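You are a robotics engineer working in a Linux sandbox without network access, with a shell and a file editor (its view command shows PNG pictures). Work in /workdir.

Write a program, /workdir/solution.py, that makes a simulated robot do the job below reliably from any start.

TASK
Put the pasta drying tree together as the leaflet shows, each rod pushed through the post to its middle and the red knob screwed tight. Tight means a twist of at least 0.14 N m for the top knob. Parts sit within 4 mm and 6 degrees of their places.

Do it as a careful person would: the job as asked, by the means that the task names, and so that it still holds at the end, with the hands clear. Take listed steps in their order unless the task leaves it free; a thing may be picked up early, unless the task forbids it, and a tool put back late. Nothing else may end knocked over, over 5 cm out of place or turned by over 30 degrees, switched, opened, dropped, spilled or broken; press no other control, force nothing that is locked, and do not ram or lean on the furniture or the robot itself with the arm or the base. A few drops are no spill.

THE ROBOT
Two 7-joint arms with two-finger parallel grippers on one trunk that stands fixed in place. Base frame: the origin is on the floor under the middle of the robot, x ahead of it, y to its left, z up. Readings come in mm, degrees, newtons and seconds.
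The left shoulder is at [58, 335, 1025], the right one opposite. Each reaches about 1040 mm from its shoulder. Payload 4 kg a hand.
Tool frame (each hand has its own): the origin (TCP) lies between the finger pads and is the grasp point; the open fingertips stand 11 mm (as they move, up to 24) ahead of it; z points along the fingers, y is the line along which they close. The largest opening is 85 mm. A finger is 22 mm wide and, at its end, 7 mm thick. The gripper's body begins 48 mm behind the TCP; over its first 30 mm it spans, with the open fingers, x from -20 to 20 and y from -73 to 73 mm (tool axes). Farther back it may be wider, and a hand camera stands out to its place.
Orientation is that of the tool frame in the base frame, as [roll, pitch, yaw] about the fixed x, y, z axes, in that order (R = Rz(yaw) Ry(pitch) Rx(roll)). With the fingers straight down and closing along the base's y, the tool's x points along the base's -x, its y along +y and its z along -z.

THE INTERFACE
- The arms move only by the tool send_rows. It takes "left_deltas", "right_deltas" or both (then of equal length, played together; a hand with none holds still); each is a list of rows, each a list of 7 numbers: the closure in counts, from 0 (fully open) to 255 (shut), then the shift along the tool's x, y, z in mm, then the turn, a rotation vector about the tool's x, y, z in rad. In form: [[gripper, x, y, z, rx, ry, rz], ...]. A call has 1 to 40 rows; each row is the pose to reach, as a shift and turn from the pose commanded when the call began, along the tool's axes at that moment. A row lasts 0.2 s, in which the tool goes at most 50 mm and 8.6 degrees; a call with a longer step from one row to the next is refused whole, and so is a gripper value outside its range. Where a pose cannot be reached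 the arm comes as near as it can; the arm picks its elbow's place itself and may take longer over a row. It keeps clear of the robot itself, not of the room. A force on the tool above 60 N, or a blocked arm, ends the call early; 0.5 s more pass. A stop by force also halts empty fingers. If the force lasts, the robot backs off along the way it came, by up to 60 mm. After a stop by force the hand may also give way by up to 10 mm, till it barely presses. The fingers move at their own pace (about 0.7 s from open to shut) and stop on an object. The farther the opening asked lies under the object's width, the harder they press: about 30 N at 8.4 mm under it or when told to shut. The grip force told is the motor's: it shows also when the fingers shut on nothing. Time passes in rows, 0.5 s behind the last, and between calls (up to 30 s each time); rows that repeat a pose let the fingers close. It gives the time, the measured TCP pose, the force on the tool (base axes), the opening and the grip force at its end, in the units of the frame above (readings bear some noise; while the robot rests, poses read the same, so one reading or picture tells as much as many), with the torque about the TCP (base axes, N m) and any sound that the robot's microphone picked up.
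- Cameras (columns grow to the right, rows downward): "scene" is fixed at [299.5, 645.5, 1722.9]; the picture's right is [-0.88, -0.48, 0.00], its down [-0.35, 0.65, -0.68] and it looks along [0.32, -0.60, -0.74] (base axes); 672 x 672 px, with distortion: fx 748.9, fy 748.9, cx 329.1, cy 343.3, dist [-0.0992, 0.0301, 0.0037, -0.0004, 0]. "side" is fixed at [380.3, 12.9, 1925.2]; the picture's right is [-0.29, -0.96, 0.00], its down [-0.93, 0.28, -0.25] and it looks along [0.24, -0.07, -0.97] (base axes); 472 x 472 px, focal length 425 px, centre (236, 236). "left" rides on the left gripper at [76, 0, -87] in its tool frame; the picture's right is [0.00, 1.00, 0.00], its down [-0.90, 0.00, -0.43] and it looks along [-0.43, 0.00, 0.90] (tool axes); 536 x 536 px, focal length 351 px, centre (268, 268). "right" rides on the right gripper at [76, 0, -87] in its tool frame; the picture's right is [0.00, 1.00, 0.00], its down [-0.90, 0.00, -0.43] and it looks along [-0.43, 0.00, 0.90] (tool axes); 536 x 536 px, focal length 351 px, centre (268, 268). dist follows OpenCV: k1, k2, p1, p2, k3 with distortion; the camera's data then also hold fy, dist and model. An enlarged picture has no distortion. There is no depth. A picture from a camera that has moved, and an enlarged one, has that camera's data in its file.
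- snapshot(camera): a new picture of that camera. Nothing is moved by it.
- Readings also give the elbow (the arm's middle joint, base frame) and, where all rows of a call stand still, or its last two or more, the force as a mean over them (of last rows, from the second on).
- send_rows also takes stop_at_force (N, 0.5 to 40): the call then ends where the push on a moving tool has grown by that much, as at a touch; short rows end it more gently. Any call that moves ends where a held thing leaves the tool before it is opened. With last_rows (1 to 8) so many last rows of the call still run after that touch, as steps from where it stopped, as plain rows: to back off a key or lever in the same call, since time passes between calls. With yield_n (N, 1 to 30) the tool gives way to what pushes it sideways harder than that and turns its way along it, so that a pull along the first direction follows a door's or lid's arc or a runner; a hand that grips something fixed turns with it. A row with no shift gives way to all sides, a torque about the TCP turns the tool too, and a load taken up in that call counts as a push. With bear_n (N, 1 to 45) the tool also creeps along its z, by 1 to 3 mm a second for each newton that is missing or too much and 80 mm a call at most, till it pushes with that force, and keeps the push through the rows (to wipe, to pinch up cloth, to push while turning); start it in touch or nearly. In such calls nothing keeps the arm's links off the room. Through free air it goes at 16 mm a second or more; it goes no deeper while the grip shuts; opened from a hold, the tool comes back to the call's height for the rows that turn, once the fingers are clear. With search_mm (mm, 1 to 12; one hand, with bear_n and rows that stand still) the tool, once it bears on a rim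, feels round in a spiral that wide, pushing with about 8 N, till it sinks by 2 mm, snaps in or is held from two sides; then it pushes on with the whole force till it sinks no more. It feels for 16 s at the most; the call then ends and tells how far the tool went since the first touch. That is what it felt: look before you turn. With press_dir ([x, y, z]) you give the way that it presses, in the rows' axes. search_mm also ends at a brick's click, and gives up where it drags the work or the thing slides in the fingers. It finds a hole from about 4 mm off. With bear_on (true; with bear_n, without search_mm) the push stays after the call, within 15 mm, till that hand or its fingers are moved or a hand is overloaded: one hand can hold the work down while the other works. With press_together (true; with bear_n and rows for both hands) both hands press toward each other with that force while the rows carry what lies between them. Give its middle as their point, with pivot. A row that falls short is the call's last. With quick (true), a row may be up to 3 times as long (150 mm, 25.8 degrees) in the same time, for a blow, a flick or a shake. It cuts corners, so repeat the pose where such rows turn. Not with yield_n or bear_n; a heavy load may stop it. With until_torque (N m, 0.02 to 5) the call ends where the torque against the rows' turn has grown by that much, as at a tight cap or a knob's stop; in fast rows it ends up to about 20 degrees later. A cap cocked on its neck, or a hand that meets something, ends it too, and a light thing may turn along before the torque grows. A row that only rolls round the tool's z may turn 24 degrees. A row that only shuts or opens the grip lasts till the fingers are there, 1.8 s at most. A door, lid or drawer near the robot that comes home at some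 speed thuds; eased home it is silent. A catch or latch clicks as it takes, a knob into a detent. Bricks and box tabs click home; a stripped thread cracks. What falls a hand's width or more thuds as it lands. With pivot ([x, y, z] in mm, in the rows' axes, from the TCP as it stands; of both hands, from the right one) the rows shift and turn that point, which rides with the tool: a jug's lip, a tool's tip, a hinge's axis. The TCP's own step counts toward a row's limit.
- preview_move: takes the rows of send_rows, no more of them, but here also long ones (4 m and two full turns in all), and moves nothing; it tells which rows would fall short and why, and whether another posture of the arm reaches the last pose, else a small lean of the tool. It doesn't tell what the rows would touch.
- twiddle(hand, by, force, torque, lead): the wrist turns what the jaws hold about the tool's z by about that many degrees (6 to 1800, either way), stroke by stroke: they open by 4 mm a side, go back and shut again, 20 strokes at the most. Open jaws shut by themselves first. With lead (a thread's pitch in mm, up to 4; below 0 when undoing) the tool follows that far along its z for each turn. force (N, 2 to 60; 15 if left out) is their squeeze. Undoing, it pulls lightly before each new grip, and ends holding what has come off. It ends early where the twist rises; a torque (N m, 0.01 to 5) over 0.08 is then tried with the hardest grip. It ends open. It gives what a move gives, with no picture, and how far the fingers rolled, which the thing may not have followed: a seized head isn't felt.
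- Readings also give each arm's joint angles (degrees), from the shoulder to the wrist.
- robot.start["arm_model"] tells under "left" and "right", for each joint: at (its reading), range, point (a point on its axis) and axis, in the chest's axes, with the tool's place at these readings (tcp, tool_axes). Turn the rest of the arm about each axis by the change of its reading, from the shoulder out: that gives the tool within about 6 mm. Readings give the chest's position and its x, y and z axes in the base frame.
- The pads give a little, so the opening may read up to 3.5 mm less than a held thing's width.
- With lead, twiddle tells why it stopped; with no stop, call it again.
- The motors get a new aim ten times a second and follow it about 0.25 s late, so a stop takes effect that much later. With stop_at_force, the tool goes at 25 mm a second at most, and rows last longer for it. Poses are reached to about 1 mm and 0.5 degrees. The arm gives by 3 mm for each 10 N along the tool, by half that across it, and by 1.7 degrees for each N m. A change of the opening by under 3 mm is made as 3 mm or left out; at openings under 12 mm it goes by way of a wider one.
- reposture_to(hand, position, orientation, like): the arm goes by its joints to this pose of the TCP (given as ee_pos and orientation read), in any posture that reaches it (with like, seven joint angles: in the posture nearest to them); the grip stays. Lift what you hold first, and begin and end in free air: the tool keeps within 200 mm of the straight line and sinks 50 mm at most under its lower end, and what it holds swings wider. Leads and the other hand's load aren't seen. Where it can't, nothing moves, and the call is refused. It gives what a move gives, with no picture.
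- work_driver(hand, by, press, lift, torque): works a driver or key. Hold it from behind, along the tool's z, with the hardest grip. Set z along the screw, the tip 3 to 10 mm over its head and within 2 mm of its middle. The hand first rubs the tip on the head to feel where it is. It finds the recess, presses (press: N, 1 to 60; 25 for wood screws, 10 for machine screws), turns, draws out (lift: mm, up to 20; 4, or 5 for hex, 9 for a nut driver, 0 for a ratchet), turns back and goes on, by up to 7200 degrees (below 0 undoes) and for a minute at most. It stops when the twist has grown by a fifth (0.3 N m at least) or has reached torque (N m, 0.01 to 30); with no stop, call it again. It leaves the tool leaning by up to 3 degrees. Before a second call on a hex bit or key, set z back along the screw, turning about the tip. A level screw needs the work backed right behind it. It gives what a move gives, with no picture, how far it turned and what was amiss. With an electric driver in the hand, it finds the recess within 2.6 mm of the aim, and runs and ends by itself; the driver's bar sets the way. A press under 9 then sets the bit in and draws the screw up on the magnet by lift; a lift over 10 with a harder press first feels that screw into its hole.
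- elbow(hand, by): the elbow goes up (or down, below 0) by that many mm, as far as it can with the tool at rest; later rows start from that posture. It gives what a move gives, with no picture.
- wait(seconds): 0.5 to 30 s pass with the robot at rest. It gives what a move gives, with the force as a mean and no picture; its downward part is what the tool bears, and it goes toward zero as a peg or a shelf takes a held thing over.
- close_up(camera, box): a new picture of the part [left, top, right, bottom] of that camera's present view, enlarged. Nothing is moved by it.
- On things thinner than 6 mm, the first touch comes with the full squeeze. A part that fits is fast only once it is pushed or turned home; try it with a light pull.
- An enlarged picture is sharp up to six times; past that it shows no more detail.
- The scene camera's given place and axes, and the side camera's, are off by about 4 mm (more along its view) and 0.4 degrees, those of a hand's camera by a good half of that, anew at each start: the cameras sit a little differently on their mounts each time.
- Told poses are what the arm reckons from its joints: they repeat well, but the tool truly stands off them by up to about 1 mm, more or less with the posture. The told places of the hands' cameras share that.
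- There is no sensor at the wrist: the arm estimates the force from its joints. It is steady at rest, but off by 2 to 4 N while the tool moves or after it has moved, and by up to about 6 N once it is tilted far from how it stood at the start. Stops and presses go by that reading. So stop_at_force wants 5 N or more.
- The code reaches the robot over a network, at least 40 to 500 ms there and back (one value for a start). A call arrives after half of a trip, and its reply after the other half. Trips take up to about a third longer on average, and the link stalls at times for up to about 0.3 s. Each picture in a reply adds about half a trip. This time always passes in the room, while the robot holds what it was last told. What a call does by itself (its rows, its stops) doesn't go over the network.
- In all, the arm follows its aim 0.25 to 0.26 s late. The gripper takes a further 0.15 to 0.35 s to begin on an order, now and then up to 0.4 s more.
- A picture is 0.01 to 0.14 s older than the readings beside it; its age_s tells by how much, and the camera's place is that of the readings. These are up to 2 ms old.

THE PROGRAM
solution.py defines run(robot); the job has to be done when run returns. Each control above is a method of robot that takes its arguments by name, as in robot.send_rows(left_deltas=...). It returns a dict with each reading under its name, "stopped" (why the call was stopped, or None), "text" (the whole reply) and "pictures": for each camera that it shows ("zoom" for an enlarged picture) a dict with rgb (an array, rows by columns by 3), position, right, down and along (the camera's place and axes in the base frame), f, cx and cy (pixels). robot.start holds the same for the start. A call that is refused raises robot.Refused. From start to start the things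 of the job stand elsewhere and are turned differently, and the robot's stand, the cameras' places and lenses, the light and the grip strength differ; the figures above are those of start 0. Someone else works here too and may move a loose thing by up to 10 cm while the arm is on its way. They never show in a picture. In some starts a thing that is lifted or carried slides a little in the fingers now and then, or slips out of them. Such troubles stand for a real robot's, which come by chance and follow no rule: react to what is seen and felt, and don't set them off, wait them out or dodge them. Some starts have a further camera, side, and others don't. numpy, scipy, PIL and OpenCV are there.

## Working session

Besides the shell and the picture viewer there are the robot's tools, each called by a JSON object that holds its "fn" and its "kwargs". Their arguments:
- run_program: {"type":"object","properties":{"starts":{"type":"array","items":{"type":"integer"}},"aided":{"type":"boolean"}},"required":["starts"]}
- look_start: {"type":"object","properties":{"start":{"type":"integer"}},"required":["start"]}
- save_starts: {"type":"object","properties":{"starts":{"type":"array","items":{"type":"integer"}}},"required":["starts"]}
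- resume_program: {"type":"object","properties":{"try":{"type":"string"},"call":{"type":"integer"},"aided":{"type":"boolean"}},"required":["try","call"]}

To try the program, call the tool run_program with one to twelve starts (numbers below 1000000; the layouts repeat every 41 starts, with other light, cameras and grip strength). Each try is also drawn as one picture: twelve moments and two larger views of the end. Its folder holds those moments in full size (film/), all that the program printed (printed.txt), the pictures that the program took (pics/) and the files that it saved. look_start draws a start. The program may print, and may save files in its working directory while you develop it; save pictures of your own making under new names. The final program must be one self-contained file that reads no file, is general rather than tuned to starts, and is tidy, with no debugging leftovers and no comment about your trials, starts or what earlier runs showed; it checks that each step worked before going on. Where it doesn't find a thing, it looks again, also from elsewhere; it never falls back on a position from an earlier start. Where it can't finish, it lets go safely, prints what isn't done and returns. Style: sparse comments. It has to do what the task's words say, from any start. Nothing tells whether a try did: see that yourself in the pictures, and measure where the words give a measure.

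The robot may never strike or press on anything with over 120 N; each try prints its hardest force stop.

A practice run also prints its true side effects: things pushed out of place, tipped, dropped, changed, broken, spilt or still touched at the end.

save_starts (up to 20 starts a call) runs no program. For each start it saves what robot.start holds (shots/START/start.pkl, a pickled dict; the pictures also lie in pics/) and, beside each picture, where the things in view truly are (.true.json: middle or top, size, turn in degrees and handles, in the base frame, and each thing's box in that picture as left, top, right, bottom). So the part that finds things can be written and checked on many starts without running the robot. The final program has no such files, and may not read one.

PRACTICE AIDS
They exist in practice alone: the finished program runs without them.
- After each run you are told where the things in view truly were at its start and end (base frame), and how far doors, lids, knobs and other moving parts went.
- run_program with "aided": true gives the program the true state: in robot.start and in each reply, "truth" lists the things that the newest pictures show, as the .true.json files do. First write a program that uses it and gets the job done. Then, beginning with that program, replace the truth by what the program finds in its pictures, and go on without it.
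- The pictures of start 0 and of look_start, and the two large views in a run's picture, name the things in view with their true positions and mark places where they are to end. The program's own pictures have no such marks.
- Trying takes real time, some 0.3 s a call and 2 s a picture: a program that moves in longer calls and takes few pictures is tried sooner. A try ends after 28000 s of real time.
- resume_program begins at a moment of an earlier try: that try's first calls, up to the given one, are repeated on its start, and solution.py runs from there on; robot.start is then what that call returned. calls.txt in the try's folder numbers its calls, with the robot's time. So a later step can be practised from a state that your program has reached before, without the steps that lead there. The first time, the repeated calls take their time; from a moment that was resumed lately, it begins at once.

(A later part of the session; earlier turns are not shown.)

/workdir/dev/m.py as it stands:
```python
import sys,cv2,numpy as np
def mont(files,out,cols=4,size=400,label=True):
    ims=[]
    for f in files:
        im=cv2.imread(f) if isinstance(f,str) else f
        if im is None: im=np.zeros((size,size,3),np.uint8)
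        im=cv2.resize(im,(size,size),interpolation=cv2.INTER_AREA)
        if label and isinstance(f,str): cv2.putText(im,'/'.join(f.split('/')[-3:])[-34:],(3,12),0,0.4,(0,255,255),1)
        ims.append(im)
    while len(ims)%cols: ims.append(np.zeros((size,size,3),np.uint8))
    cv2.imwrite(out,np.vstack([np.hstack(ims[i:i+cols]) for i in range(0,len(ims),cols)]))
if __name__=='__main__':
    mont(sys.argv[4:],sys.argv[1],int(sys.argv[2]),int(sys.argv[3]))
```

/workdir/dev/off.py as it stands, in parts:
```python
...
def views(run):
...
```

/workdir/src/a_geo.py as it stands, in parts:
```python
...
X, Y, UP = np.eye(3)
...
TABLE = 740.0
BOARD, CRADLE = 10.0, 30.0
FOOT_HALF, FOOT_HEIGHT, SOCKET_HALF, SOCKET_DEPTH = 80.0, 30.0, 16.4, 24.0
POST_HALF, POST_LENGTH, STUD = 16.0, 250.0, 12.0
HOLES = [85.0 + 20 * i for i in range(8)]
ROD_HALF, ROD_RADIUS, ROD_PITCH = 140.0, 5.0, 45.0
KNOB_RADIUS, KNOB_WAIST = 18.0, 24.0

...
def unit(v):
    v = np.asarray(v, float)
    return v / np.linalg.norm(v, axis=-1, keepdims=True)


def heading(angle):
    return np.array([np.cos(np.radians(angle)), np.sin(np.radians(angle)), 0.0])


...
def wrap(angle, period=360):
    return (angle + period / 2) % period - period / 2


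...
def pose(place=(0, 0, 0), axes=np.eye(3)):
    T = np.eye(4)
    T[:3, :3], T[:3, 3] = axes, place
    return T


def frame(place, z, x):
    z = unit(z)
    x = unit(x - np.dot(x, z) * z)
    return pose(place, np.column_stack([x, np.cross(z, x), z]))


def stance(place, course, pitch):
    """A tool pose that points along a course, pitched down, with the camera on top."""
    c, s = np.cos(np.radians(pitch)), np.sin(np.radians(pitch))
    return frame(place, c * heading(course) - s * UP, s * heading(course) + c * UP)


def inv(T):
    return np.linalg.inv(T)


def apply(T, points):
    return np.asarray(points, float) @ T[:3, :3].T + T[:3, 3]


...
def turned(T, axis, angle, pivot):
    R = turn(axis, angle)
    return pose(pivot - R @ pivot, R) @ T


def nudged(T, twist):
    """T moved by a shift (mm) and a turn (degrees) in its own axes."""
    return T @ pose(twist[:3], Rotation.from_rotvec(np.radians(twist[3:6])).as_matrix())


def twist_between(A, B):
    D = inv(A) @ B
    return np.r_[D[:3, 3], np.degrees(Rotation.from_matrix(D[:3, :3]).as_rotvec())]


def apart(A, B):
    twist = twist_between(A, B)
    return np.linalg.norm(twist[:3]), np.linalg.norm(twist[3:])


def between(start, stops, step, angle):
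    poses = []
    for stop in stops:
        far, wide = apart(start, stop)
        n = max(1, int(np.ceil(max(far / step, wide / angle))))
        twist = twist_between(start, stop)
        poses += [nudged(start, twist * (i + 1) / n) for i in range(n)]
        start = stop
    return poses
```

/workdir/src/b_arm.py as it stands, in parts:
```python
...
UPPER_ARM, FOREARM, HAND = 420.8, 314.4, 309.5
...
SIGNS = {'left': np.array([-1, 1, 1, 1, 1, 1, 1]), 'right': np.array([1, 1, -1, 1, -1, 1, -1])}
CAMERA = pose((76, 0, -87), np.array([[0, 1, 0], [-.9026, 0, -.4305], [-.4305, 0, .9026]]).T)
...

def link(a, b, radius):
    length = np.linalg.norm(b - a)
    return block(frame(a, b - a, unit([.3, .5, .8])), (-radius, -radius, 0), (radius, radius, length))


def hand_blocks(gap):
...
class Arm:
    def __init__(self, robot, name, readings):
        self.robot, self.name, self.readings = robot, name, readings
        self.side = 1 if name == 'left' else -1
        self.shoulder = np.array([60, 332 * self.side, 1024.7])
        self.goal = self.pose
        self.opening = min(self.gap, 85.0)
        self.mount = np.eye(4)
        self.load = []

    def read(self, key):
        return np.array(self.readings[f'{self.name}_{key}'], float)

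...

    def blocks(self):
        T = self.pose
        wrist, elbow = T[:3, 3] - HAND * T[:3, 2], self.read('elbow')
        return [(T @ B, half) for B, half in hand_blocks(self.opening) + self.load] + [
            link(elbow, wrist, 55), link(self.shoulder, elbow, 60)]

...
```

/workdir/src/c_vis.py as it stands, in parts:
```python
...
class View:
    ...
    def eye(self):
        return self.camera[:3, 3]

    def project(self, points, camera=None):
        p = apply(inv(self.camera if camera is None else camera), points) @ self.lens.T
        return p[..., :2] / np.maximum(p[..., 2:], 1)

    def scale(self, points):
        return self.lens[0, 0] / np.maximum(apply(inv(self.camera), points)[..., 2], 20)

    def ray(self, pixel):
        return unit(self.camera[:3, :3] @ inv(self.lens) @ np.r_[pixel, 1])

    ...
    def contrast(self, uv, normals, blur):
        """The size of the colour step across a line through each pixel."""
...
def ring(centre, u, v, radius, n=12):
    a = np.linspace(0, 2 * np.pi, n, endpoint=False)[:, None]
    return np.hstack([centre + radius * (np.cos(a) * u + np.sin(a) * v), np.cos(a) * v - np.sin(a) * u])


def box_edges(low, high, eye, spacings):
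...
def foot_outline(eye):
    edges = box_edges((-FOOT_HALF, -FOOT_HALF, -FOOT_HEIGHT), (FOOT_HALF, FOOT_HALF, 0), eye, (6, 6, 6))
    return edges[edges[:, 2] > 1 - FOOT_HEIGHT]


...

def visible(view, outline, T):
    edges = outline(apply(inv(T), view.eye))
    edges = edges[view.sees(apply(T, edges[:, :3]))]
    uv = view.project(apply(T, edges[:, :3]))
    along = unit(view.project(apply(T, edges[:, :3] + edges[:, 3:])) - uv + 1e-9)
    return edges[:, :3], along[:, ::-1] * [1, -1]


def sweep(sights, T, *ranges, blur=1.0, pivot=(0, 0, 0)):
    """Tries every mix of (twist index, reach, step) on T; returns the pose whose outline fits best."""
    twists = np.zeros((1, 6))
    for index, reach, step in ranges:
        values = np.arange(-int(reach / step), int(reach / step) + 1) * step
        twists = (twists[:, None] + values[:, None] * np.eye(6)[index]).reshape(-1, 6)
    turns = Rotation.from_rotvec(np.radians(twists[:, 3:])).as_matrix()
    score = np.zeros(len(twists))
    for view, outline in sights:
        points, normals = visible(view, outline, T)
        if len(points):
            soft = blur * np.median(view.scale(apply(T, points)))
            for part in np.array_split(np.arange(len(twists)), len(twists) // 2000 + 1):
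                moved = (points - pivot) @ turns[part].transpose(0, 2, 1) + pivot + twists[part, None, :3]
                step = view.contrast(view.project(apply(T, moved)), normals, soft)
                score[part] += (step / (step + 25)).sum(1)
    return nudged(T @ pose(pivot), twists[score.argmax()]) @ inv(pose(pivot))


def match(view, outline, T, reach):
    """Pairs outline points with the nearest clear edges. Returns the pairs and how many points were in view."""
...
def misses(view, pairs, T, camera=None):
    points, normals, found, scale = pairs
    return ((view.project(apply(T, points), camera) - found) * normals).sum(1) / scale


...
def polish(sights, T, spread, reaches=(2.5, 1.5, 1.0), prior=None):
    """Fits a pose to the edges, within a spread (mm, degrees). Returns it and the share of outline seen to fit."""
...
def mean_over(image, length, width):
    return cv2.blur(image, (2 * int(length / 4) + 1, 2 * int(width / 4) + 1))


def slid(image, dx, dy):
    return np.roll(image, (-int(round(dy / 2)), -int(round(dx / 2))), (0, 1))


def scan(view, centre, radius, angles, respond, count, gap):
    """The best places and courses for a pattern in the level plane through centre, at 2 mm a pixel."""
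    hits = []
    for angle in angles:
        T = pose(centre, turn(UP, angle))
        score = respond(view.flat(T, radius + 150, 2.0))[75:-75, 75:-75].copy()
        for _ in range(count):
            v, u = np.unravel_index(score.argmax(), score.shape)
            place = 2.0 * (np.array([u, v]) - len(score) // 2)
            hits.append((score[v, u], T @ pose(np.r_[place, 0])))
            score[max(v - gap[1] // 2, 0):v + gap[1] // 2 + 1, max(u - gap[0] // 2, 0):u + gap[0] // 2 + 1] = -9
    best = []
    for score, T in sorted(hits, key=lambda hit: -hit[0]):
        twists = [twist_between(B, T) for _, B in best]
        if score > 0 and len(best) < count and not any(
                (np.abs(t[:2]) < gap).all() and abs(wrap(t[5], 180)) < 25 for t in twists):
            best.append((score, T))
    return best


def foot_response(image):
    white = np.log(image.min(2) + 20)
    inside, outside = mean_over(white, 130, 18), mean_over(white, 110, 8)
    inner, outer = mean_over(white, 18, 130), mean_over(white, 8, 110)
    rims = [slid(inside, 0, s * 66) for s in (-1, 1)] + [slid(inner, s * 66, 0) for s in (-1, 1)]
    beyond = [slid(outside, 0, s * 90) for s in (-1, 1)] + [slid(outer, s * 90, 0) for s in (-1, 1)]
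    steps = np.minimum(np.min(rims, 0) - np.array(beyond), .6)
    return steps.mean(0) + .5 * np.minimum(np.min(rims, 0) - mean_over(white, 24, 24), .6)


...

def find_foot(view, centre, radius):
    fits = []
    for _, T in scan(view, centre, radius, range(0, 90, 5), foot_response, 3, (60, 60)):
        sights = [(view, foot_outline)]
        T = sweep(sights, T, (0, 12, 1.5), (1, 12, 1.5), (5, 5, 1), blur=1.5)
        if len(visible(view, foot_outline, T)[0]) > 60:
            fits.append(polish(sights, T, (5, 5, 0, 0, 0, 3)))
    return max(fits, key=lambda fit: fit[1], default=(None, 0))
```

View /tmp/a.png

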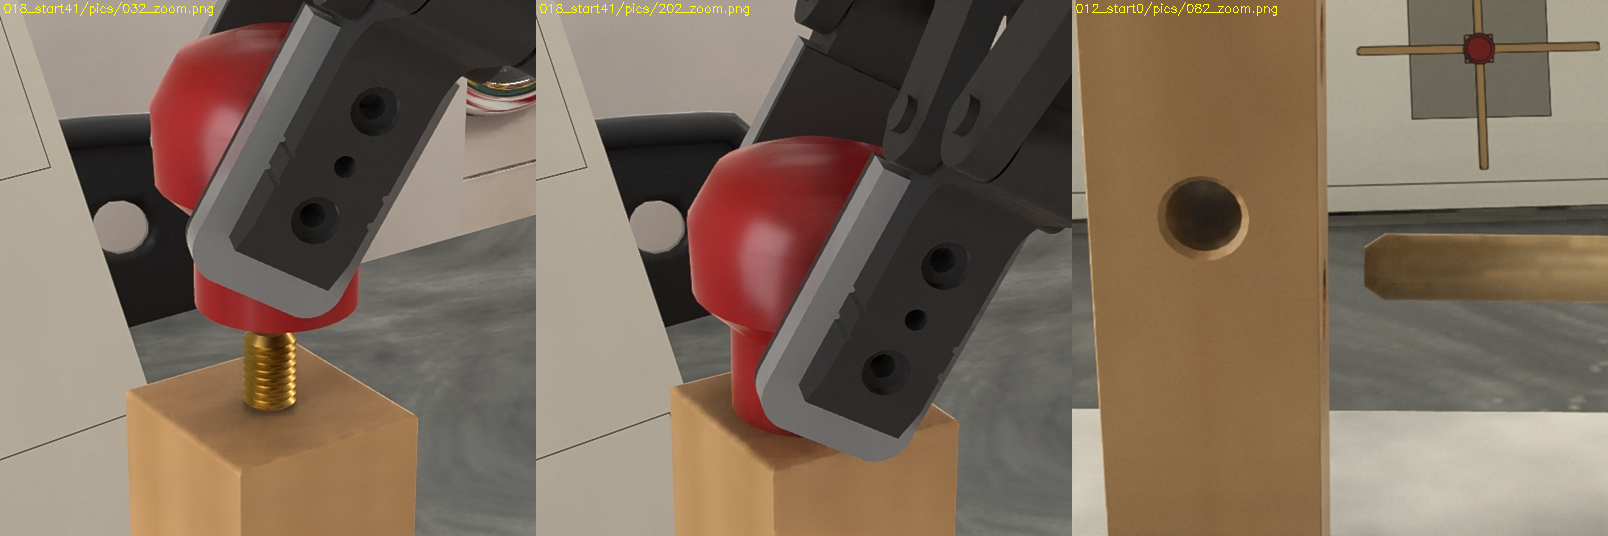

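```bash
cd /workdir/src; python3 - <<'E'
import re
s=open('a_geo.py').read()
s=s[:s.index('def between')]+'''def between(start, stops, step, angle, ease=False):
    poses = []
    for stop in stops:
        far, wide = apart(start, stop)
        n = max(1, int(np.ceil(max(far / step, wide / angle) * (1.6 if ease else 1))))
        shares = np.arange(1, n + 1) / n
        twist = twist_between(start, stop)
        poses += [nudged(start, twist * share) for share in ((1 - np.cos(np.pi * shares)) / 2 if ease else shares)]
        start = stop
    return poses


def aim(target, course, elevation, distance, roll=0.0, lift=10.0):
    """A camera pose that looks down at a target, which lies a little above the picture's middle."""
    sight = stance(target, course, elevation)[:3, 2]
    T = stance(target - distance * sight, course, elevation + lift)
    return turned(frame(T[:3, 3], T[:3, 2], T[:3, 1]), sight, roll, T[:3, 3])
'''
s=s.replace("BOARD, CRADLE = 10.0, 30.0\n","BOARD_HALF, BOARD_HEIGHT, CRADLE_HEIGHT = (150.0, 130.0), 10.0, 19.0\n")
s=s.replace("ROD_HALF, ROD_RADIUS, ROD_PITCH = 140.0, 5.0, 45.0\nKNOB_RADIUS, KNOB_WAIST = 18.0, 24.0","ROD_HALF, ROD_RADIUS = 140.0, 5.0\nKNOB_RADIUS, KNOB_WAIST, KNOB_HEIGHT = 18.0, 24.0, 40.0\nKNOB_NECK = [(0, 11.4), (12, 11.4)]\nKNOB_HEAD = [(12, 11.4), (19, 17.3), (27, 18), (35, 14), (40, 6)]")
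open('a_geo.py','w').write(s)

s=open('b_arm.py').read()
s=s[:s.index('    def blocks(self)')]+'''    def hand(self, opening=None):
        """The hand's boxes in the tool's frame, with what it holds."""
        load = self.held.blocks(self.grip) if self.held else []
        return hand_blocks(self.opening if opening is None else opening) + load

    def blocks(self):
        T = self.pose
        wrist, elbow = T[:3, 3] - HAND * T[:3, 2], self.read('elbow')
        return placed(T, hand_blocks(max(self.gap, 0))) + [link(elbow, wrist, 55), link(self.shoulder, elbow, 60)]

    def rows(self, poses, openings=None):
        rows, last = [], np.zeros(3)
        for T, opening in zip(poses, openings or [self.opening] * len(poses)):
            twist = twist_between(self.goal, T)
            spin = np.radians(twist[3:])
            last = min(spin, spin - 2 * np.pi * unit(spin + 1e-12), key=lambda v: np.linalg.norm(v - last))
            rows.append([int(round(255 - 3 * opening)), *twist[:3].tolist(), *last.tolist()])
        return {self.name + '_deltas': rows}

    def play(self, poses, openings=None, **options):
        """Runs through the poses; returns why the arm was stopped, if it was."""
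        for i in range(0, len(poses), 40):
            part = poses[i:i + 40]
            reply = self.robot.send_rows(**self.rows(part, openings and openings[i:i + 40]), **options)
            self.readings.update(reply)
            halted = reply['stopped'] or 'bear_n' in options
            self.goal = self.pose if halted else part[-1]
            if self.held:
                self.held.pose = self.pose @ self.grip
            if reply['stopped']:
                return reply['stopped']
        return None

    def line(self, *stops, step=45.0, angle=8.0, **options):
        return self.play(between(self.goal, stops, step, angle, ease=True), **options)

    def feel(self, stop, force, step=4.0):
        return self.play(between(self.goal, [stop], step, 2), stop_at_force=force)

    def jaws(self, opening):
        self.opening = opening
        self.play([self.goal])

    def follows(self, stops):
        for step, angle in ((70, 15), (140, 30), (300, 60)):
            poses = between(self.goal, stops, step, angle)
            if len(poses) <= 40:
                return 'fall short' not in self.robot.preview_move(**self.rows(poses))['text']
        return False
'''
s=s.replace("        self.load = []\n","        self.held, self.grip = None, None\n")
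s=s.replace("def link(","def placed(T, blocks):\n    return [(T @ B, half) for B, half in blocks]\n\n\ndef link(")
open('b_arm.py','w').write(s)

s=open('c_vis.py').read()
s=s.replace('''    edges = box_edges((-FOOT_HALF, -FOOT_HALF, -FOOT_HEIGHT), (FOOT_HALF, FOOT_HALF, 0), eye, (6, 6, 6))
    return edges[edges[:, 2] > 1 - FOOT_HEIGHT]
''','''    return box_edges((-FOOT_HALF, -FOOT_HALF, -FOOT_HEIGHT), (FOOT_HALF, FOOT_HALF, 0), eye, (6, 6, 6))


def board_outline(eye):
    return box_edges(-np.r_[BOARD_HALF, BOARD_HEIGHT], np.r_[BOARD_HALF, 0], eye, (10, 10, 0))
''')
s=s.replace('''def visible(''','''def knob_rims(profile):
    return np.vstack([ring(z * UP, X, Y, radius, 36)[:, :3] for z, radius in profile])


KNOB_RIMS = [knob_rims(KNOB_NECK), knob_rims(KNOB_HEAD)]


def knob_outline(eye):
    lens = inv(frame(eye, KNOB_WAIST * UP - eye, unit([.3, .5, .8])))

    def drawn(points):
        p = apply(lens, points)
        return (p[:, :2] / p[:, 2:] * np.linalg.norm(eye)).astype(np.float32)
    hulls = [rims[cv2.convexHull(drawn(rims), returnPoints=False)[:, 0]] for rims in KNOB_RIMS]
    edges = []
    for hull, other in (hulls, hulls[::-1]):
        loop = np.vstack([hull, hull[:1]])
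        run = np.r_[0, np.cumsum(np.linalg.norm(np.diff(drawn(loop), axis=0), axis=1) + 1e-6)]
        at = np.arange(0, run[-1], 1.5)
        k = np.searchsorted(run, at, 'right') - 1
        way = loop[k + 1] - loop[k]
        points = loop[k] + way * ((at - run[k]) / np.diff(run)[k])[:, None]
        border = drawn(other)
        clear = [cv2.pointPolygonTest(border, p.tolist(), True) < -1 for p in drawn(points)]
        edges.append(np.hstack([points, unit(way + 1e-9)])[clear])
    return np.vstack(edges)


def visible(''')
s=s.replace("def sweep(sights, T, *ranges, blur=1.0, pivot=(0, 0, 0)):","def sweep(sights, T, *ranges, blur=1.0, hinge=np.eye(4)):")
s=s.replace('''                moved = (points - pivot) @ turns[part].transpose(0, 2, 1) + pivot + twists[part, None, :3]
                step = view.contrast(view.project(apply(T, moved)), normals, soft)''','''                moved = apply(inv(hinge), points) @ turns[part].transpose(0, 2, 1) + twists[part, None, :3]
                step = view.contrast(view.project(apply(T @ hinge, moved)), normals, soft)''')
s=s.replace("    return nudged(T @ pose(pivot), twists[score.argmax()]) @ inv(pose(pivot))","    score -= 1e-4 * np.abs(twists).sum(1)\n    return nudged(T @ hinge, twists[score.argmax()]) @ inv(hinge)")
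s=s[:s.index('def find_foot')]+'''def board_response(image):
    wood = np.clip((image[..., 0] - image[..., 2]) / (image[..., 0] + 20) / .25, 0, 1)
    a, b = BOARD_HALF
    long, short = mean_over(wood, 1.8 * a, 10), mean_over(wood, 10, 1.8 * b)
    steps = [slid(long, 0, s * (b - 8)) - slid(long, 0, s * (b + 12)) for s in (-1, 1)]
    steps += [slid(short, s * (a - 8), 0) - slid(short, s * (a + 12), 0) for s in (-1, 1)]
    return np.mean(steps, 0) * mean_over(wood, 1.8 * a, 1.8 * b)


def find_foot(views, centre, radius):
    fits = []
    for view in views:
        sights = [(view, foot_outline)]
        for _, T in scan(view, centre, radius, range(0, 90, 10), foot_response, 2, (60, 60), 90):
            T = sweep(sights, T, (0, 12, 2), (1, 12, 2), (5, 24, 1.5), blur=2)
            T, share = polish(sights, T, (5, 5, 3, 0, 0, 3))
            fits.append((share * min(len(visible(view, foot_outline, T)[0]) / 120, 1), T))
    share, T = max(fits, key=lambda fit: fit[0], default=(0, None))
    return pose(np.r_[T[:2, 3], centre[2]], T[:3, :3]) if share > .5 else None


def find_boards(views, centre, radius):
    hits = [(score, T, view) for view in views
            for score, T in scan(view, centre, radius, range(0, 180, 4), board_response, 2, (150, 150), 90)]
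    boards = []
    for score, T, view in sorted(hits, key=lambda hit: -hit[0]):
        if score > .45 and all(apart(T, B)[0] > 200 for B in boards):
            T = sweep([(view, board_outline)], T, (0, 10, 2), (1, 10, 2), (5, 3, .5), blur=1.5)
            boards.append(polish([(view, board_outline)], T, (5, 5, 0, 0, 0, 2))[0])
    return boards


def settle_bar(views, outline, T, middle):
    """Brings a bar that was guessed from the first view onto its edges in all of them."""
    sights = [(view, outline) for view in views]
    hinge = frame(middle * UP, UP, apply(inv(T), views[0].eye))
    T = sweep(sights[:1], T, (1, 6, 1), (3, 3, .3), hinge=hinge)
    T = sweep(sights, T, (0, 42, 2), (4, 16, .8), hinge=hinge, blur=1.5)
    T = sweep(sights, T, (2, 30, .7))
    return polish(sights, T, (3, 3, 3, 1.5, 1.5, 4 * bool(middle)))


def shown_in(views, outline, T):
    """In how many views a pose's outline lies on edges."""
    count = 0
    for view in views:
        pairs, n = match(view, outline, T, 1.5)
        count += n > 30 and (np.abs(misses(view, pairs, T)) < 1).sum() > .5 * n
    return count


def find_rods(views, centre, radius):
    rods = []
    for k, view in enumerate(views):
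        for score, T in scan(view, centre, radius, range(0, 180, 2), rod_response, 8, (140, 8)):
            T = frame(T[:3, 3], T[:3, 0], UP)
            if score < .4 or any(same_line(view, T, known) for known in rods):
                continue
            T, _ = settle_bar(views[k:] + views[:k], rod_outline, T, 0)
            if shown_in(views, rod_outline, T) > 1 and TABLE < T[2, 3] < TABLE + 70 and all(
                    np.linalg.norm(apply(inv(known), T[:3, 3])[:2]) > 8 or abs(known[:3, 2] @ T[:3, 2]) < .99
                    for known in rods):
                rods.append(T)
    return rods


def same_line(view, A, B):
    normal = unit(np.cross(B[:3, 2], B[:3, 3] - view.eye))
    return np.abs((apply(A, [-100 * UP, 100 * UP]) - view.eye) @ normal).max() < 9 and apart(A, B)[0] < 150


def find_post(views, centre, radius):
    fits = []
    for k, view in enumerate(views):
        for score, T in scan(view, centre, radius, range(0, 180, 3), hole_response, 2, (60, 12)):
            if score < .12:
                continue
            ordered = views[k:] + views[:k]
            T = frame(T[:3, 3] - POST_HALF * UP, T[:3, 0], UP)
            for flip, odd in itertools.product((0, 180), (0, 1)):
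                guess = nudged(nudged(T, (0, 0, 0, flip, 0, 0)), (0, 0, -np.mean(HOLES[odd::2]), 0, 0, 90 - 90 * odd))
                guess, share = settle_bar(ordered, post_outline, guess, POST_LENGTH / 2)
                if shown_in(views, post_outline, guess) > 1:
                    fits.append((share, guess))
        if fits:
            return max(fits, key=lambda fit: fit[0])[1]
    return None


def red_blobs(view):
    red, rest = view.rgb[..., 0], view.rgb[..., 1:]
    mask = (red > 1.55 * rest.max(2) + 8) & (rest[..., 0] < 1.25 * rest[..., 1] + 12)
    mask = cv2.morphologyEx(mask.astype(np.uint8), cv2.MORPH_CLOSE, np.ones((3, 3)))
    return [c for c in cv2.findContours(mask, cv2.RETR_EXTERNAL, cv2.CHAIN_APPROX_NONE)[0] if cv2.contourArea(c) > 40]


def blob_middle(blob):
    m = cv2.moments(blob)
    return np.array([m['m10'], m['m01']]) / m['m00']


def knob_sized(view, blob, place):
    share = cv2.contourArea(blob) / (np.pi * (KNOB_RADIUS * view.scale(place)) ** 2)
    return .45 < share < 1.9 and np.linalg.norm(view.project(place) - blob_middle(blob)) < 9 * view.scale(place)


def find_knob(views, near=None):
    """The knob's pose from the views that show a red patch of its size in one place."""
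    blobs = [red_blobs(view) for view in views]
    best, place = [], None
    for (a, ours), (b, theirs) in itertools.combinations(zip(views, blobs), 2):
        for p, q in itertools.product(ours, theirs):
            u, v = a.ray(blob_middle(p)), b.ray(blob_middle(q))
            s, t = np.linalg.lstsq(np.column_stack([u, -v]), b.eye - a.eye, rcond=None)[0]
            guess = (a.eye + s * u + b.eye + t * v) / 2
            if TABLE < guess[2] < TABLE + 320 and (near is None or np.linalg.norm(guess - near) < 150):
                seen = [(view, blob) for view, found in zip(views, blobs) for blob in found
                        if knob_sized(view, blob, guess)]
                if len(seen) > max(len(best), 1):
                    best, place = seen, guess
    return None if place is None else orient_knob(best, place)


def orient_knob(seen, place):
    heights = np.linspace(-1, 1, 300)
    axes = [np.sqrt(1 - z * z) * heading(137.5 * i) + z * UP for i, z in enumerate(heights)]
    guesses = [frame(place - 22 * axis, axis, unit([.3, .5, .8])) for axis in axes]
    overlap = np.zeros(len(guesses))
    for view, blob in seen:
        zoom = 1.5 / view.scale(place)
        patch = cv2.fillPoly(np.zeros((120, 120), np.uint8),
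                             [np.int32(16 * ((blob[:, 0] - blob_middle(blob)) * zoom + 60))], 1, shift=4)
        for i, T in enumerate(guesses):
            drawn = np.zeros_like(patch)
            for rims in KNOB_RIMS:
                uv = (view.project(apply(T, rims[::2])) - view.project(place)) * zoom + 60
                cv2.fillConvexPoly(drawn, cv2.convexHull(np.int32(16 * uv)), 1, shift=4)
            overlap[i] += (drawn & patch).sum() / (drawn | patch).sum()
    sights = [(view, knob_outline) for view, _ in seen]
    fits = []
    for _ in range(4):
        T = guesses[overlap.argmax()]
        overlap[np.array(axes) @ T[:3, 2] > .8] = 0
        fits.append(polish(sights, T, (4, 4, 4, 12, 12, 0), (3, 2.5, 1.5, 1)))
    return max(fits, key=lambda fit: fit[1])[0]
'''
s=s.replace("def scan(view, centre, radius, angles, respond, count, gap):","def scan(view, centre, radius, angles, respond, count, gap, fan=25):").replace("abs(wrap(t[5], 180)) < 25","abs(wrap(t[5], 180)) <= fan")
s=s.replace("radius + 150, 2.0))[75:-75, 75:-75]","radius + 170, 2.0))[85:-85, 85:-85]")
s=s.replace("steps = np.minimum(np.min(rims, 0) - np.array(beyond), .6)\n    return steps.mean(0) + .5 * np.minimum(np.min(rims, 0) - mean_over(white, 24, 24), .6)","darkest = np.min(rims, 0)\n    return np.tanh(darkest - np.array(beyond)).mean(0) + .5 * np.tanh(darkest - mean_over(white, 24, 24))")
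open('c_vis.py','w').write(s)
E
cd /workdir; cat > solution.py <<'E'
exec(open('/workdir/src/a_geo.py').read()); exec(open('/workdir/src/b_arm.py').read())
import json
def run(robot):
    rd=dict(robot.start); arms=[Arm(robot,n,rd) for n in('left','right')]
    foot=[t for t in robot.start['truth'] if t['name']=='marble foot'][0]
    K=np.array([t for t in robot.start['truth'] if t['name']=='top knob'][0]['centre'])
    F=np.array(foot['centre'])+[0,0,15]; log=[]
    def go(a,t,*stops):
        if not a.follows(list(stops)): print(t,a.name,'PREVIEW'); return False
        a.line(*stops); return True
    def keep(a,tag,r,key):
        log.append(dict(tag=tag,arm=a.name,pose=a.pose.tolist(),pos=r['pictures'][key]['position'].tolist(),f=r['pictures'][key]['f'],truth=r['truth']))
    homes={}
    for a in arms:
        T=stance([520,230*a.side,1130],0,60)
        go(a,'survey',nudged(a.goal,[0,0,0,0,0,-a.read('joint angles')[6]*SIGNS[a.name][6]]),T)
        keep(a,'survey',robot.snapshot(camera=a.name),a.name)
        homes[a.name]=aim(np.array([700,260*a.side,769.]),-50*a.side,58,480)@inv(CAMERA)
        go(a,'survey2',homes[a.name]); keep(a,'survey2',robot.snapshot(camera=a.name),a.name)
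    for a in arms:
        for c,e,d,r in((-65*a.side,48,320,0),(-25*a.side,68,320,-100*a.side),(-15*a.side,62,270,0)):
            if go(a,'cal',aim(F,c,e,d,r,12)@inv(CAMERA)): keep(a,'cal',robot.close_up(camera=a.name,box=[88,20,448,380]),'zoom')
        if a.side<0:
            for c,e in((60,30),(0,45)):
                if go(a,'knob',aim(K,c,e,270,0,12)@inv(CAMERA)): keep(a,'knob',robot.close_up(camera=a.name,box=[218,143,318,243]),'zoom')
        go(a,'home',homes[a.name])
    json.dump(log,open('log.json','w'))
E
```

```text
(no output)
```

{"fn": "run_program", "kwargs": {"starts": [0,3,4,7,52,15,16,19], "aided": true}}

```text
start 0: the program ran to its end; ended at 72 s after 41 calls; force stops 0; side effects: none; picture: runs/022_start0/film.png
truly, at the start (base frame, mm): marble foot middle [676.0, -66.0, 755.0], turned 89.0 degrees; drilled post middle [670.0, 135.0, 766.0], turned -97.0 degrees; drying rod middle [696.0, 336.0, 769.0], turned -97.0 degrees; drying rod middle [690.0, 292.0, 769.0], turned -97.0 degrees; drying rod middle [684.0, 247.0, 769.0], turned -97.0 degrees; drying rod middle [678.0, 202.0, 769.0], turned -97.0 degrees; drying rod middle [691.0, -425.0, 769.0], turned -90.0 degrees; drying rod middle [690.0, -380.0, 769.0], turned -90.0 degrees; drying rod middle [690.0, -335.0, 769.0], turned -90.0 degrees; drying rod middle [690.0, -290.0, 769.0], turned -90.0 degrees; top knob middle [788.0, -235.0, 770.0], turned 163.0 degrees; rod board middle [690.0, -320.0, 755.0], turned -90.0 degrees
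truly, at the end (base frame, mm): marble foot middle [676.0, -66.0, 755.0], turned 89.0 degrees; drilled post middle [670.0, 135.0, 766.0], turned -97.0 degrees; drying rod middle [696.0, 336.0, 769.0], turned -97.0 degrees; drying rod middle [690.0, 292.0, 769.0], turned -97.0 degrees; drying rod middle [684.0, 247.0, 769.0], turned -97.0 degrees; drying rod middle [678.0, 202.0, 769.0], turned -97.0 degrees; drying rod middle [691.0, -425.0, 769.0], turned -90.0 degrees; drying rod middle [690.0, -380.0, 769.0], turned -90.0 degrees; drying rod middle [690.0, -335.0, 769.0], turned -90.0 degrees; drying rod middle [690.0, -290.0, 769.0], turned -90.0 degrees; top knob middle [788.0, -235.0, 770.0], turned 163.0 degrees; rod board middle [690.0, -320.0, 755.0], turned -90.0 degrees; post board middle [682.0, 232.0, 755.0], turned -97.0 degrees

start 3: the program ran to its end; ended at 71 s after 42 calls; force stops 0; side effects: none; picture: runs/022_start3/film.png
truly, at the start (base frame, mm): marble foot middle [711.0, 64.0, 755.0], turned -81.0 degrees; drilled post middle [734.0, 250.0, 766.0], turned -86.0 degrees; drying rod middle [719.0, 453.0, 769.0], turned -86.0 degrees; drying rod middle [722.0, 408.0, 769.0], turned -86.0 degrees; drying rod middle [725.0, 363.0, 769.0], turned -86.0 degrees; drying rod middle [728.0, 318.0, 769.0], turned -86.0 degrees; drying rod middle [760.0, -375.0, 769.0], turned -86.0 degrees; drying rod middle [757.0, -330.0, 769.0], turned -86.0 degrees; drying rod middle [754.0, -285.0, 769.0], turned -86.0 degrees; drying rod middle [751.0, -241.0, 769.0], turned -86.0 degrees; top knob middle [718.0, -164.0, 770.0], turned 93.0 degrees; post board middle [726.0, 348.0, 755.0], turned -86.0 degrees
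truly, at the end (base frame, mm): marble foot middle [711.0, 64.0, 755.0], turned -81.0 degrees; drilled post middle [734.0, 250.0, 766.0], turned -86.0 degrees; drying rod middle [719.0, 453.0, 769.0], turned -86.0 degrees; drying rod middle [722.0, 408.0, 769.0], turned -86.0 degrees; drying rod middle [725.0, 363.0, 769.0], turned -86.0 degrees; drying rod middle [728.0, 318.0, 769.0], turned -86.0 degrees; drying rod middle [760.0, -375.0, 769.0], turned -86.0 degrees; drying rod middle [757.0, -330.0, 769.0], turned -86.0 degrees; drying rod middle [754.0, -285.0, 769.0], turned -86.0 degrees; drying rod middle [751.0, -241.0, 769.0], turned -86.0 degrees; top knob middle [718.0, -164.0, 770.0], turned 93.0 degrees; post board middle [726.0, 348.0, 755.0], turned -86.0 degrees; rod board middle [753.0, -271.0, 755.0], turned -86.0 degrees

start 4: the program ran to its end; ended at 69 s after 35 calls; force stops 1, the hardest at 61 N; side effects: none; picture: runs/022_start4/film.png
truly, at the start (base frame, mm): marble foot middle [787.0, -152.0, 755.0], turned 157.0 degrees; drilled post middle [736.0, 27.0, 766.0], turned -95.0 degrees; drying rod middle [751.0, 230.0, 769.0], turned -95.0 degrees; drying rod middle [747.0, 185.0, 769.0], turned -95.0 degrees; drying rod middle [744.0, 140.0, 769.0], turned -95.0 degrees; drying rod middle [740.0, 95.0, 769.0], turned -95.0 degrees; drying rod middle [727.0, -529.0, 769.0], turned -89.0 degrees; drying rod middle [726.0, -484.0, 769.0], turned -89.0 degrees; drying rod middle [726.0, -439.0, 769.0], turned -89.0 degrees; drying rod middle [725.0, -394.0, 769.0], turned -89.0 degrees; top knob middle [666.0, -296.0, 770.0], turned 23.0 degrees; post board middle [743.0, 125.0, 755.0], turned -95.0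 degrees
truly, at the end (base frame, mm): marble foot middle [787.0, -152.0, 755.0], turned 157.0 degrees; drilled post middle [736.0, 27.0, 766.0], turned -95.0 degrees; drying rod middle [751.0, 230.0, 769.0], turned -95.0 degrees; drying rod middle [747.0, 185.0, 769.0], turned -95.0 degrees; drying rod middle [744.0, 140.0, 769.0], turned -95.0 degrees; drying rod middle [740.0, 95.0, 769.0], turned -95.0 degrees; drying rod middle [727.0, -529.0, 769.0], turned -89.0 degrees; drying rod middle [726.0, -484.0, 769.0], turned -89.0 degrees; drying rod middle [726.0, -439.0, 769.0], turned -89.0 degrees; drying rod middle [725.0, -394.0, 769.0], turned -89.0 degrees; top knob middle [666.0, -296.0, 770.0], turned 23.0 degrees; rod board middle [726.0, -424.0, 755.0], turned -89.0 degrees; post board middle [743.0, 125.0, 755.0], turned -95.0 degrees
cal left PREVIEW
home left PREVIEW
knob right PREVIEW

start 7: the program ran to its end; ended at 82 s after 40 calls; force stops 0; side effects: none; picture: runs/022_start7/film.png
truly, at the start (base frame, mm): marble foot middle [719.0, 58.0, 755.0], turned -34.0 degrees; drilled post middle [688.0, 245.0, 766.0], turned -88.0 degrees; drying rod middle [680.0, 448.0, 769.0], turned -88.0 degrees; drying rod middle [682.0, 403.0, 769.0], turned -88.0 degrees; drying rod middle [683.0, 358.0, 769.0], turned -88.0 degrees; drying rod middle [685.0, 313.0, 769.0], turned -88.0 degrees; drying rod middle [698.0, -354.0, 769.0], turned -82.0 degrees; drying rod middle [691.0, -310.0, 769.0], turned -82.0 degrees; drying rod middle [685.0, -265.0, 769.0], turned -82.0 degrees; drying rod middle [678.0, -221.0, 769.0], turned -82.0 degrees; top knob middle [772.0, -72.0, 758.0], turned -149.0 degrees; rod board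 middle [683.0, -250.0, 755.0], turned -82.0 degrees; post board middle [684.0, 343.0, 755.0], turned -88.0 degrees
truly, at the end (base frame, mm): marble foot middle [719.0, 58.0, 755.0], turned -34.0 degrees; drilled post middle [688.0, 245.0, 766.0], turned -88.0 degrees; drying rod middle [680.0, 448.0, 769.0], turned -88.0 degrees; drying rod middle [682.0, 403.0, 769.0], turned -88.0 degrees; drying rod middle [683.0, 358.0, 769.0], turned -88.0 degrees; drying rod middle [685.0, 313.0, 769.0], turned -88.0 degrees; drying rod middle [698.0, -354.0, 769.0], turned -82.0 degrees; drying rod middle [692.0, -310.0, 769.0], turned -82.0 degrees; drying rod middle [685.0, -265.0, 769.0], turned -82.0 degrees; drying rod middle [678.0, -221.0, 769.0], turned -82.0 degrees; top knob middle [772.0, -72.0, 758.0], turned -149.0 degrees; post board middle [684.0, 343.0, 755.0], turned -88.0 degrees; rod board middle [683.0, -250.0, 755.0], turned -82.0 degrees

start 52: the program ran to its end; ended at 77 s after 40 calls; force stops 0; side effects: none; picture: runs/022_start52/film.png
truly, at the start (base frame, mm): marble foot middle [652.0, -100.0, 755.0], turned 69.0 degrees; drilled post middle [699.0, 86.0, 766.0], turned -92.0 degrees; drying rod middle [706.0, 289.0, 769.0], turned -92.0 degrees; drying rod middle [704.0, 244.0, 769.0], turned -92.0 degrees; drying rod middle [702.0, 199.0, 769.0], turned -92.0 degrees; drying rod middle [701.0, 154.0, 769.0], turned -92.0 degrees; drying rod middle [669.0, -487.0, 769.0], turned -101.0 degrees; drying rod middle [678.0, -443.0, 769.0], turned -101.0 degrees; drying rod middle [686.0, -399.0, 769.0], turned -101.0 degrees; drying rod middle [695.0, -355.0, 769.0], turned -101.0 degrees; top knob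 middle [769.0, -162.0, 757.0], turned 107.0 degrees; rod board middle [689.0, -384.0, 755.0], turned -101.0 degrees; post board middle [702.0, 184.0, 755.0], turned -92.0 degrees
truly, at the end (base frame, mm): marble foot middle [652.0, -100.0, 755.0], turned 69.0 degrees; drilled post middle [699.0, 86.0, 766.0], turned -92.0 degrees; drying rod middle [706.0, 289.0, 769.0], turned -92.0 degrees; drying rod middle [704.0, 244.0, 769.0], turned -92.0 degrees; drying rod middle [702.0, 199.0, 769.0], turned -92.0 degrees; drying rod middle [701.0, 154.0, 769.0], turned -92.0 degrees; drying rod middle [669.0, -487.0, 769.0], turned -101.0 degrees; drying rod middle [678.0, -443.0, 769.0], turned -101.0 degrees; drying rod middle [688.0, -399.0, 769.0], turned -101.0 degrees; drying rod middle [695.0, -355.0, 769.0], turned -101.0 degrees; top knob middle [769.0, -162.0, 757.0], turned 107.0 degrees; rod board middle [689.0, -384.0, 755.0], turned -101.0 degrees; post board middle [702.0, 184.0, 755.0], turned -92.0 degrees

start 15: the program ran to its end; ended at 81 s after 41 calls; force stops 0; side effects: none; picture: runs/022_start15/film.png
truly, at the start (base frame, mm): marble foot middle [654.0, -17.0, 755.0], turned -94.0 degrees; drilled post middle [690.0, 136.0, 766.0], turned -93.0 degrees; drying rod middle [701.0, 339.0, 769.0], turned -93.0 degrees; drying rod middle [699.0, 294.0, 769.0], turned -93.0 degrees; drying rod middle [696.0, 249.0, 769.0], turned -93.0 degrees; drying rod middle [693.0, 204.0, 769.0], turned -93.0 degrees; drying rod middle [692.0, -438.0, 769.0], turned -92.0 degrees; drying rod middle [694.0, -393.0, 769.0], turned -92.0 degrees; drying rod middle [695.0, -348.0, 769.0], turned -92.0 degrees; drying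 rod middle [696.0, -303.0, 769.0], turned -92.0 degrees; top knob middle [714.0, -130.0, 760.0], turned -25.0 degrees; rod board middle [695.0, -333.0, 755.0], turned -92.0 degrees
truly, at the end (base frame, mm): marble foot middle [654.0, -17.0, 755.0], turned -94.0 degrees; drilled post middle [690.0, 136.0, 766.0], turned -93.0 degrees; drying rod middle [701.0, 339.0, 769.0], turned -93.0 degrees; drying rod middle [699.0, 294.0, 769.0], turned -93.0 degrees; drying rod middle [696.0, 249.0, 769.0], turned -93.0 degrees; drying rod middle [693.0, 204.0, 769.0], turned -93.0 degrees; drying rod middle [692.0, -438.0, 769.0], turned -92.0 degrees; drying rod middle [694.0, -393.0, 769.0], turned -92.0 degrees; drying rod middle [694.0, -348.0, 769.0], turned -92.0 degrees; drying rod middle [696.0, -303.0, 769.0], turned -92.0 degrees; top knob middle [714.0, -130.0, 760.0], turned -25.0 degrees; rod board middle [695.0, -333.0, 755.0], turned -92.0 degrees; post board middle [695.0, 234.0, 755.0], turned -93.0 degrees

start 16: the program ran to its end; ended at 68 s after 39 calls; force stops 0; side effects: none; picture: runs/022_start16/film.png
truly, at the start (base frame, mm): marble foot middle [700.0, 48.0, 755.0], turned 75.0 degrees; drilled post middle [679.0, 220.0, 766.0], turned -99.0 degrees; drying rod middle [710.0, 421.0, 769.0], turned -99.0 degrees; drying rod middle [703.0, 377.0, 769.0], turned -99.0 degrees; drying rod middle [696.0, 332.0, 769.0], turned -99.0 degrees; drying rod middle [688.0, 288.0, 769.0], turned -99.0 degrees; drying rod middle [698.0, -344.0, 769.0], turned -92.0 degrees; drying rod middle [699.0, -299.0, 769.0], turned -92.0 degrees; drying rod middle [700.0, -254.0, 769.0], turned -92.0 degrees; drying rod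 middle [702.0, -209.0, 769.0], turned -92.0 degrees; top knob middle [638.0, -128.0, 770.0], turned 39.0 degrees; rod board middle [701.0, -239.0, 755.0], turned -92.0 degrees; post board middle [693.0, 317.0, 755.0], turned -99.0 degrees
truly, at the end (base frame, mm): marble foot middle [700.0, 48.0, 755.0], turned 75.0 degrees; drilled post middle [679.0, 220.0, 766.0], turned -99.0 degrees; drying rod middle [710.0, 421.0, 769.0], turned -99.0 degrees; drying rod middle [703.0, 377.0, 769.0], turned -99.0 degrees; drying rod middle [696.0, 332.0, 769.0], turned -99.0 degrees; drying rod middle [688.0, 288.0, 769.0], turned -99.0 degrees; drying rod middle [698.0, -344.0, 769.0], turned -92.0 degrees; drying rod middle [699.0, -299.0, 769.0], turned -92.0 degrees; drying rod middle [700.0, -254.0, 769.0], turned -92.0 degrees; drying rod middle [702.0, -209.0, 769.0], turned -92.0 degrees; top knob middle [638.0, -128.0, 770.0], turned 39.0 degrees; post board middle [693.0, 317.0, 755.0], turned -99.0 degrees; rod board middle [701.0, -239.0, 755.0], turned -92.0 degrees
knob right PREVIEW

start 19: the program ran to its end; ended at 68 s after 38 calls; force stops 0; side effects: none; picture: runs/022_start19/film.png
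truly, at the start (base frame, mm): marble foot middle [650.0, -146.0, 755.0], turned 62.0 degrees; drilled post middle [676.0, 13.0, 766.0], turned -89.0 degrees; drying rod middle [672.0, 216.0, 769.0], turned -89.0 degrees; drying rod middle [673.0, 171.0, 769.0], turned -89.0 degrees; drying rod middle [673.0, 126.0, 769.0], turned -89.0 degrees; drying rod middle [674.0, 81.0, 769.0], turned -89.0 degrees; drying rod middle [683.0, -566.0, 769.0], turned -95.0 degrees; drying rod middle [688.0, -521.0, 769.0], turned -95.0 degrees; drying rod middle [692.0, -476.0, 769.0], turned -95.0 degrees; drying rod middle [696.0, -432.0, 769.0], turned -95.0 degrees; top knob middle [632.0, -339.0, 770.0], turned 70.0 degrees; post board middle [674.0, 111.0, 755.0], turned -89.0 degrees; rod board middle [693.0, -461.0, 755.0], turned -95.0 degrees
truly, at the end (base frame, mm): marble foot middle [650.0, -146.0, 755.0], turned 62.0 degrees; drilled post middle [676.0, 13.0, 766.0], turned -89.0 degrees; drying rod middle [672.0, 216.0, 769.0], turned -89.0 degrees; drying rod middle [673.0, 171.0, 769.0], turned -89.0 degrees; drying rod middle [673.0, 126.0, 769.0], turned -89.0 degrees; drying rod middle [674.0, 81.0, 769.0], turned -89.0 degrees; drying rod middle [683.0, -566.0, 769.0], turned -95.0 degrees; drying rod middle [688.0, -521.0, 769.0], turned -95.0 degrees; drying rod middle [692.0, -476.0, 769.0], turned -95.0 degrees; drying rod middle [696.0, -432.0, 769.0], turned -95.0 degrees; top knob middle [632.0, -339.0, 770.0], turned 70.0 degrees; rod board middle [693.0, -461.0, 755.0], turned -95.0 degrees
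knob right PREVIEW
```

```bash
cd /workdir; cat runs/022_start4/calls.txt | tr '\n' ';'; python3 - <<'E'
import json,numpy as np
np.set_printoptions(precision=2,suppress=True)
exec(open('/workdir/src/a_geo.py').read())
F=np.array([787,-152,770.])
for e in json.load(open('/workdir/runs/022_start4/log.json')): 
    T=np.array(e['pose']); print(e['tag'],e['arm'],T[:3,3],T[:3,2],T[:3,0],np.linalg.norm(T[:3,3]-309.5*T[:3,2]-[60,332*(1 if e['arm']=='left' else -1),1024.7]).round())
E
python3 dev/m.py /tmp/a.png 4 420 $(ls runs/022_start4/film/*.png | sed -n '3,10p')
```

```text
1 0.3 s preview_move;2 9.0 s send_rows;3 9.4 s snapshot;4 10.0 s preview_move;5 14.1 s send_rows;6 14.6 s snapshot;7 15.2 s preview_move;8 23.9 s send_rows;9 24.3 s snapshot;10 24.9 s preview_move;11 28.7 s send_rows;12 29.1 s snapshot;13 29.7 s preview_move;14 34.2 s send_rows;15 34.6 s close_up;16 35.2 s preview_move;17 35.6 s preview_move;18 39.0 s send_rows;19 39.4 s close_up;20 40.0 s preview_move;21 40.5 s preview_move;22 43.5 s send_rows;23 43.9 s close_up;24 44.5 s preview_move;25 55.4 s send_rows;26 55.9 s close_up;27 56.4 s preview_move;28 61.1 s send_rows;29 61.6 s close_up;30 62.1 s preview_move;31 63.9 s send_rows;32 64.4 s close_up;33 65.0 s preview_move;34 65.5 s preview_move;35 68.8 s send_rows;survey left [ 519.9  230.3 1130.9] [ 0.5   0.   -0.87] [0.87 0.   0.5 ] 494.0
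survey2 left [ 544.5  444.9 1061.4] [ 0.48 -0.56 -0.67] [ 0.44 -0.52  0.74] 506.0
survey right [ 520.1 -229.8 1130.2] [ 0.5   0.   -0.87] [0.87 0.   0.5 ] 493.0
survey2 right [ 544.5 -445.5 1061.2] [ 0.48  0.56 -0.67] [0.43 0.52 0.74] 507.0
cal left [708.6  16.  895.1] [ 0.35 -0.75 -0.56] [ 0.24 -0.51  0.83] 550.0
cal left [ 664.9 -118.9  892.2] [ 0.64 -0.17 -0.75] [ 0.72 -0.2   0.66] 578.0
cal right [ 708.3 -319.5  895.3] [ 0.35  0.75 -0.57] [0.24 0.51 0.82] 585.0
cal right [ 698.8 -152.7  963.4] [ 0.44 -0.04 -0.9 ] [ 0.25 -0.95  0.17] 579.0
cal right [ 679.8 -191.7  904.7] [ 0.59  0.18 -0.79] [0.78 0.12 0.61] 463.0
knob right [ 667.6 -215.7  894.2] [ 0.6   0.21 -0.77] [0.76 0.15 0.63] 439.0
```

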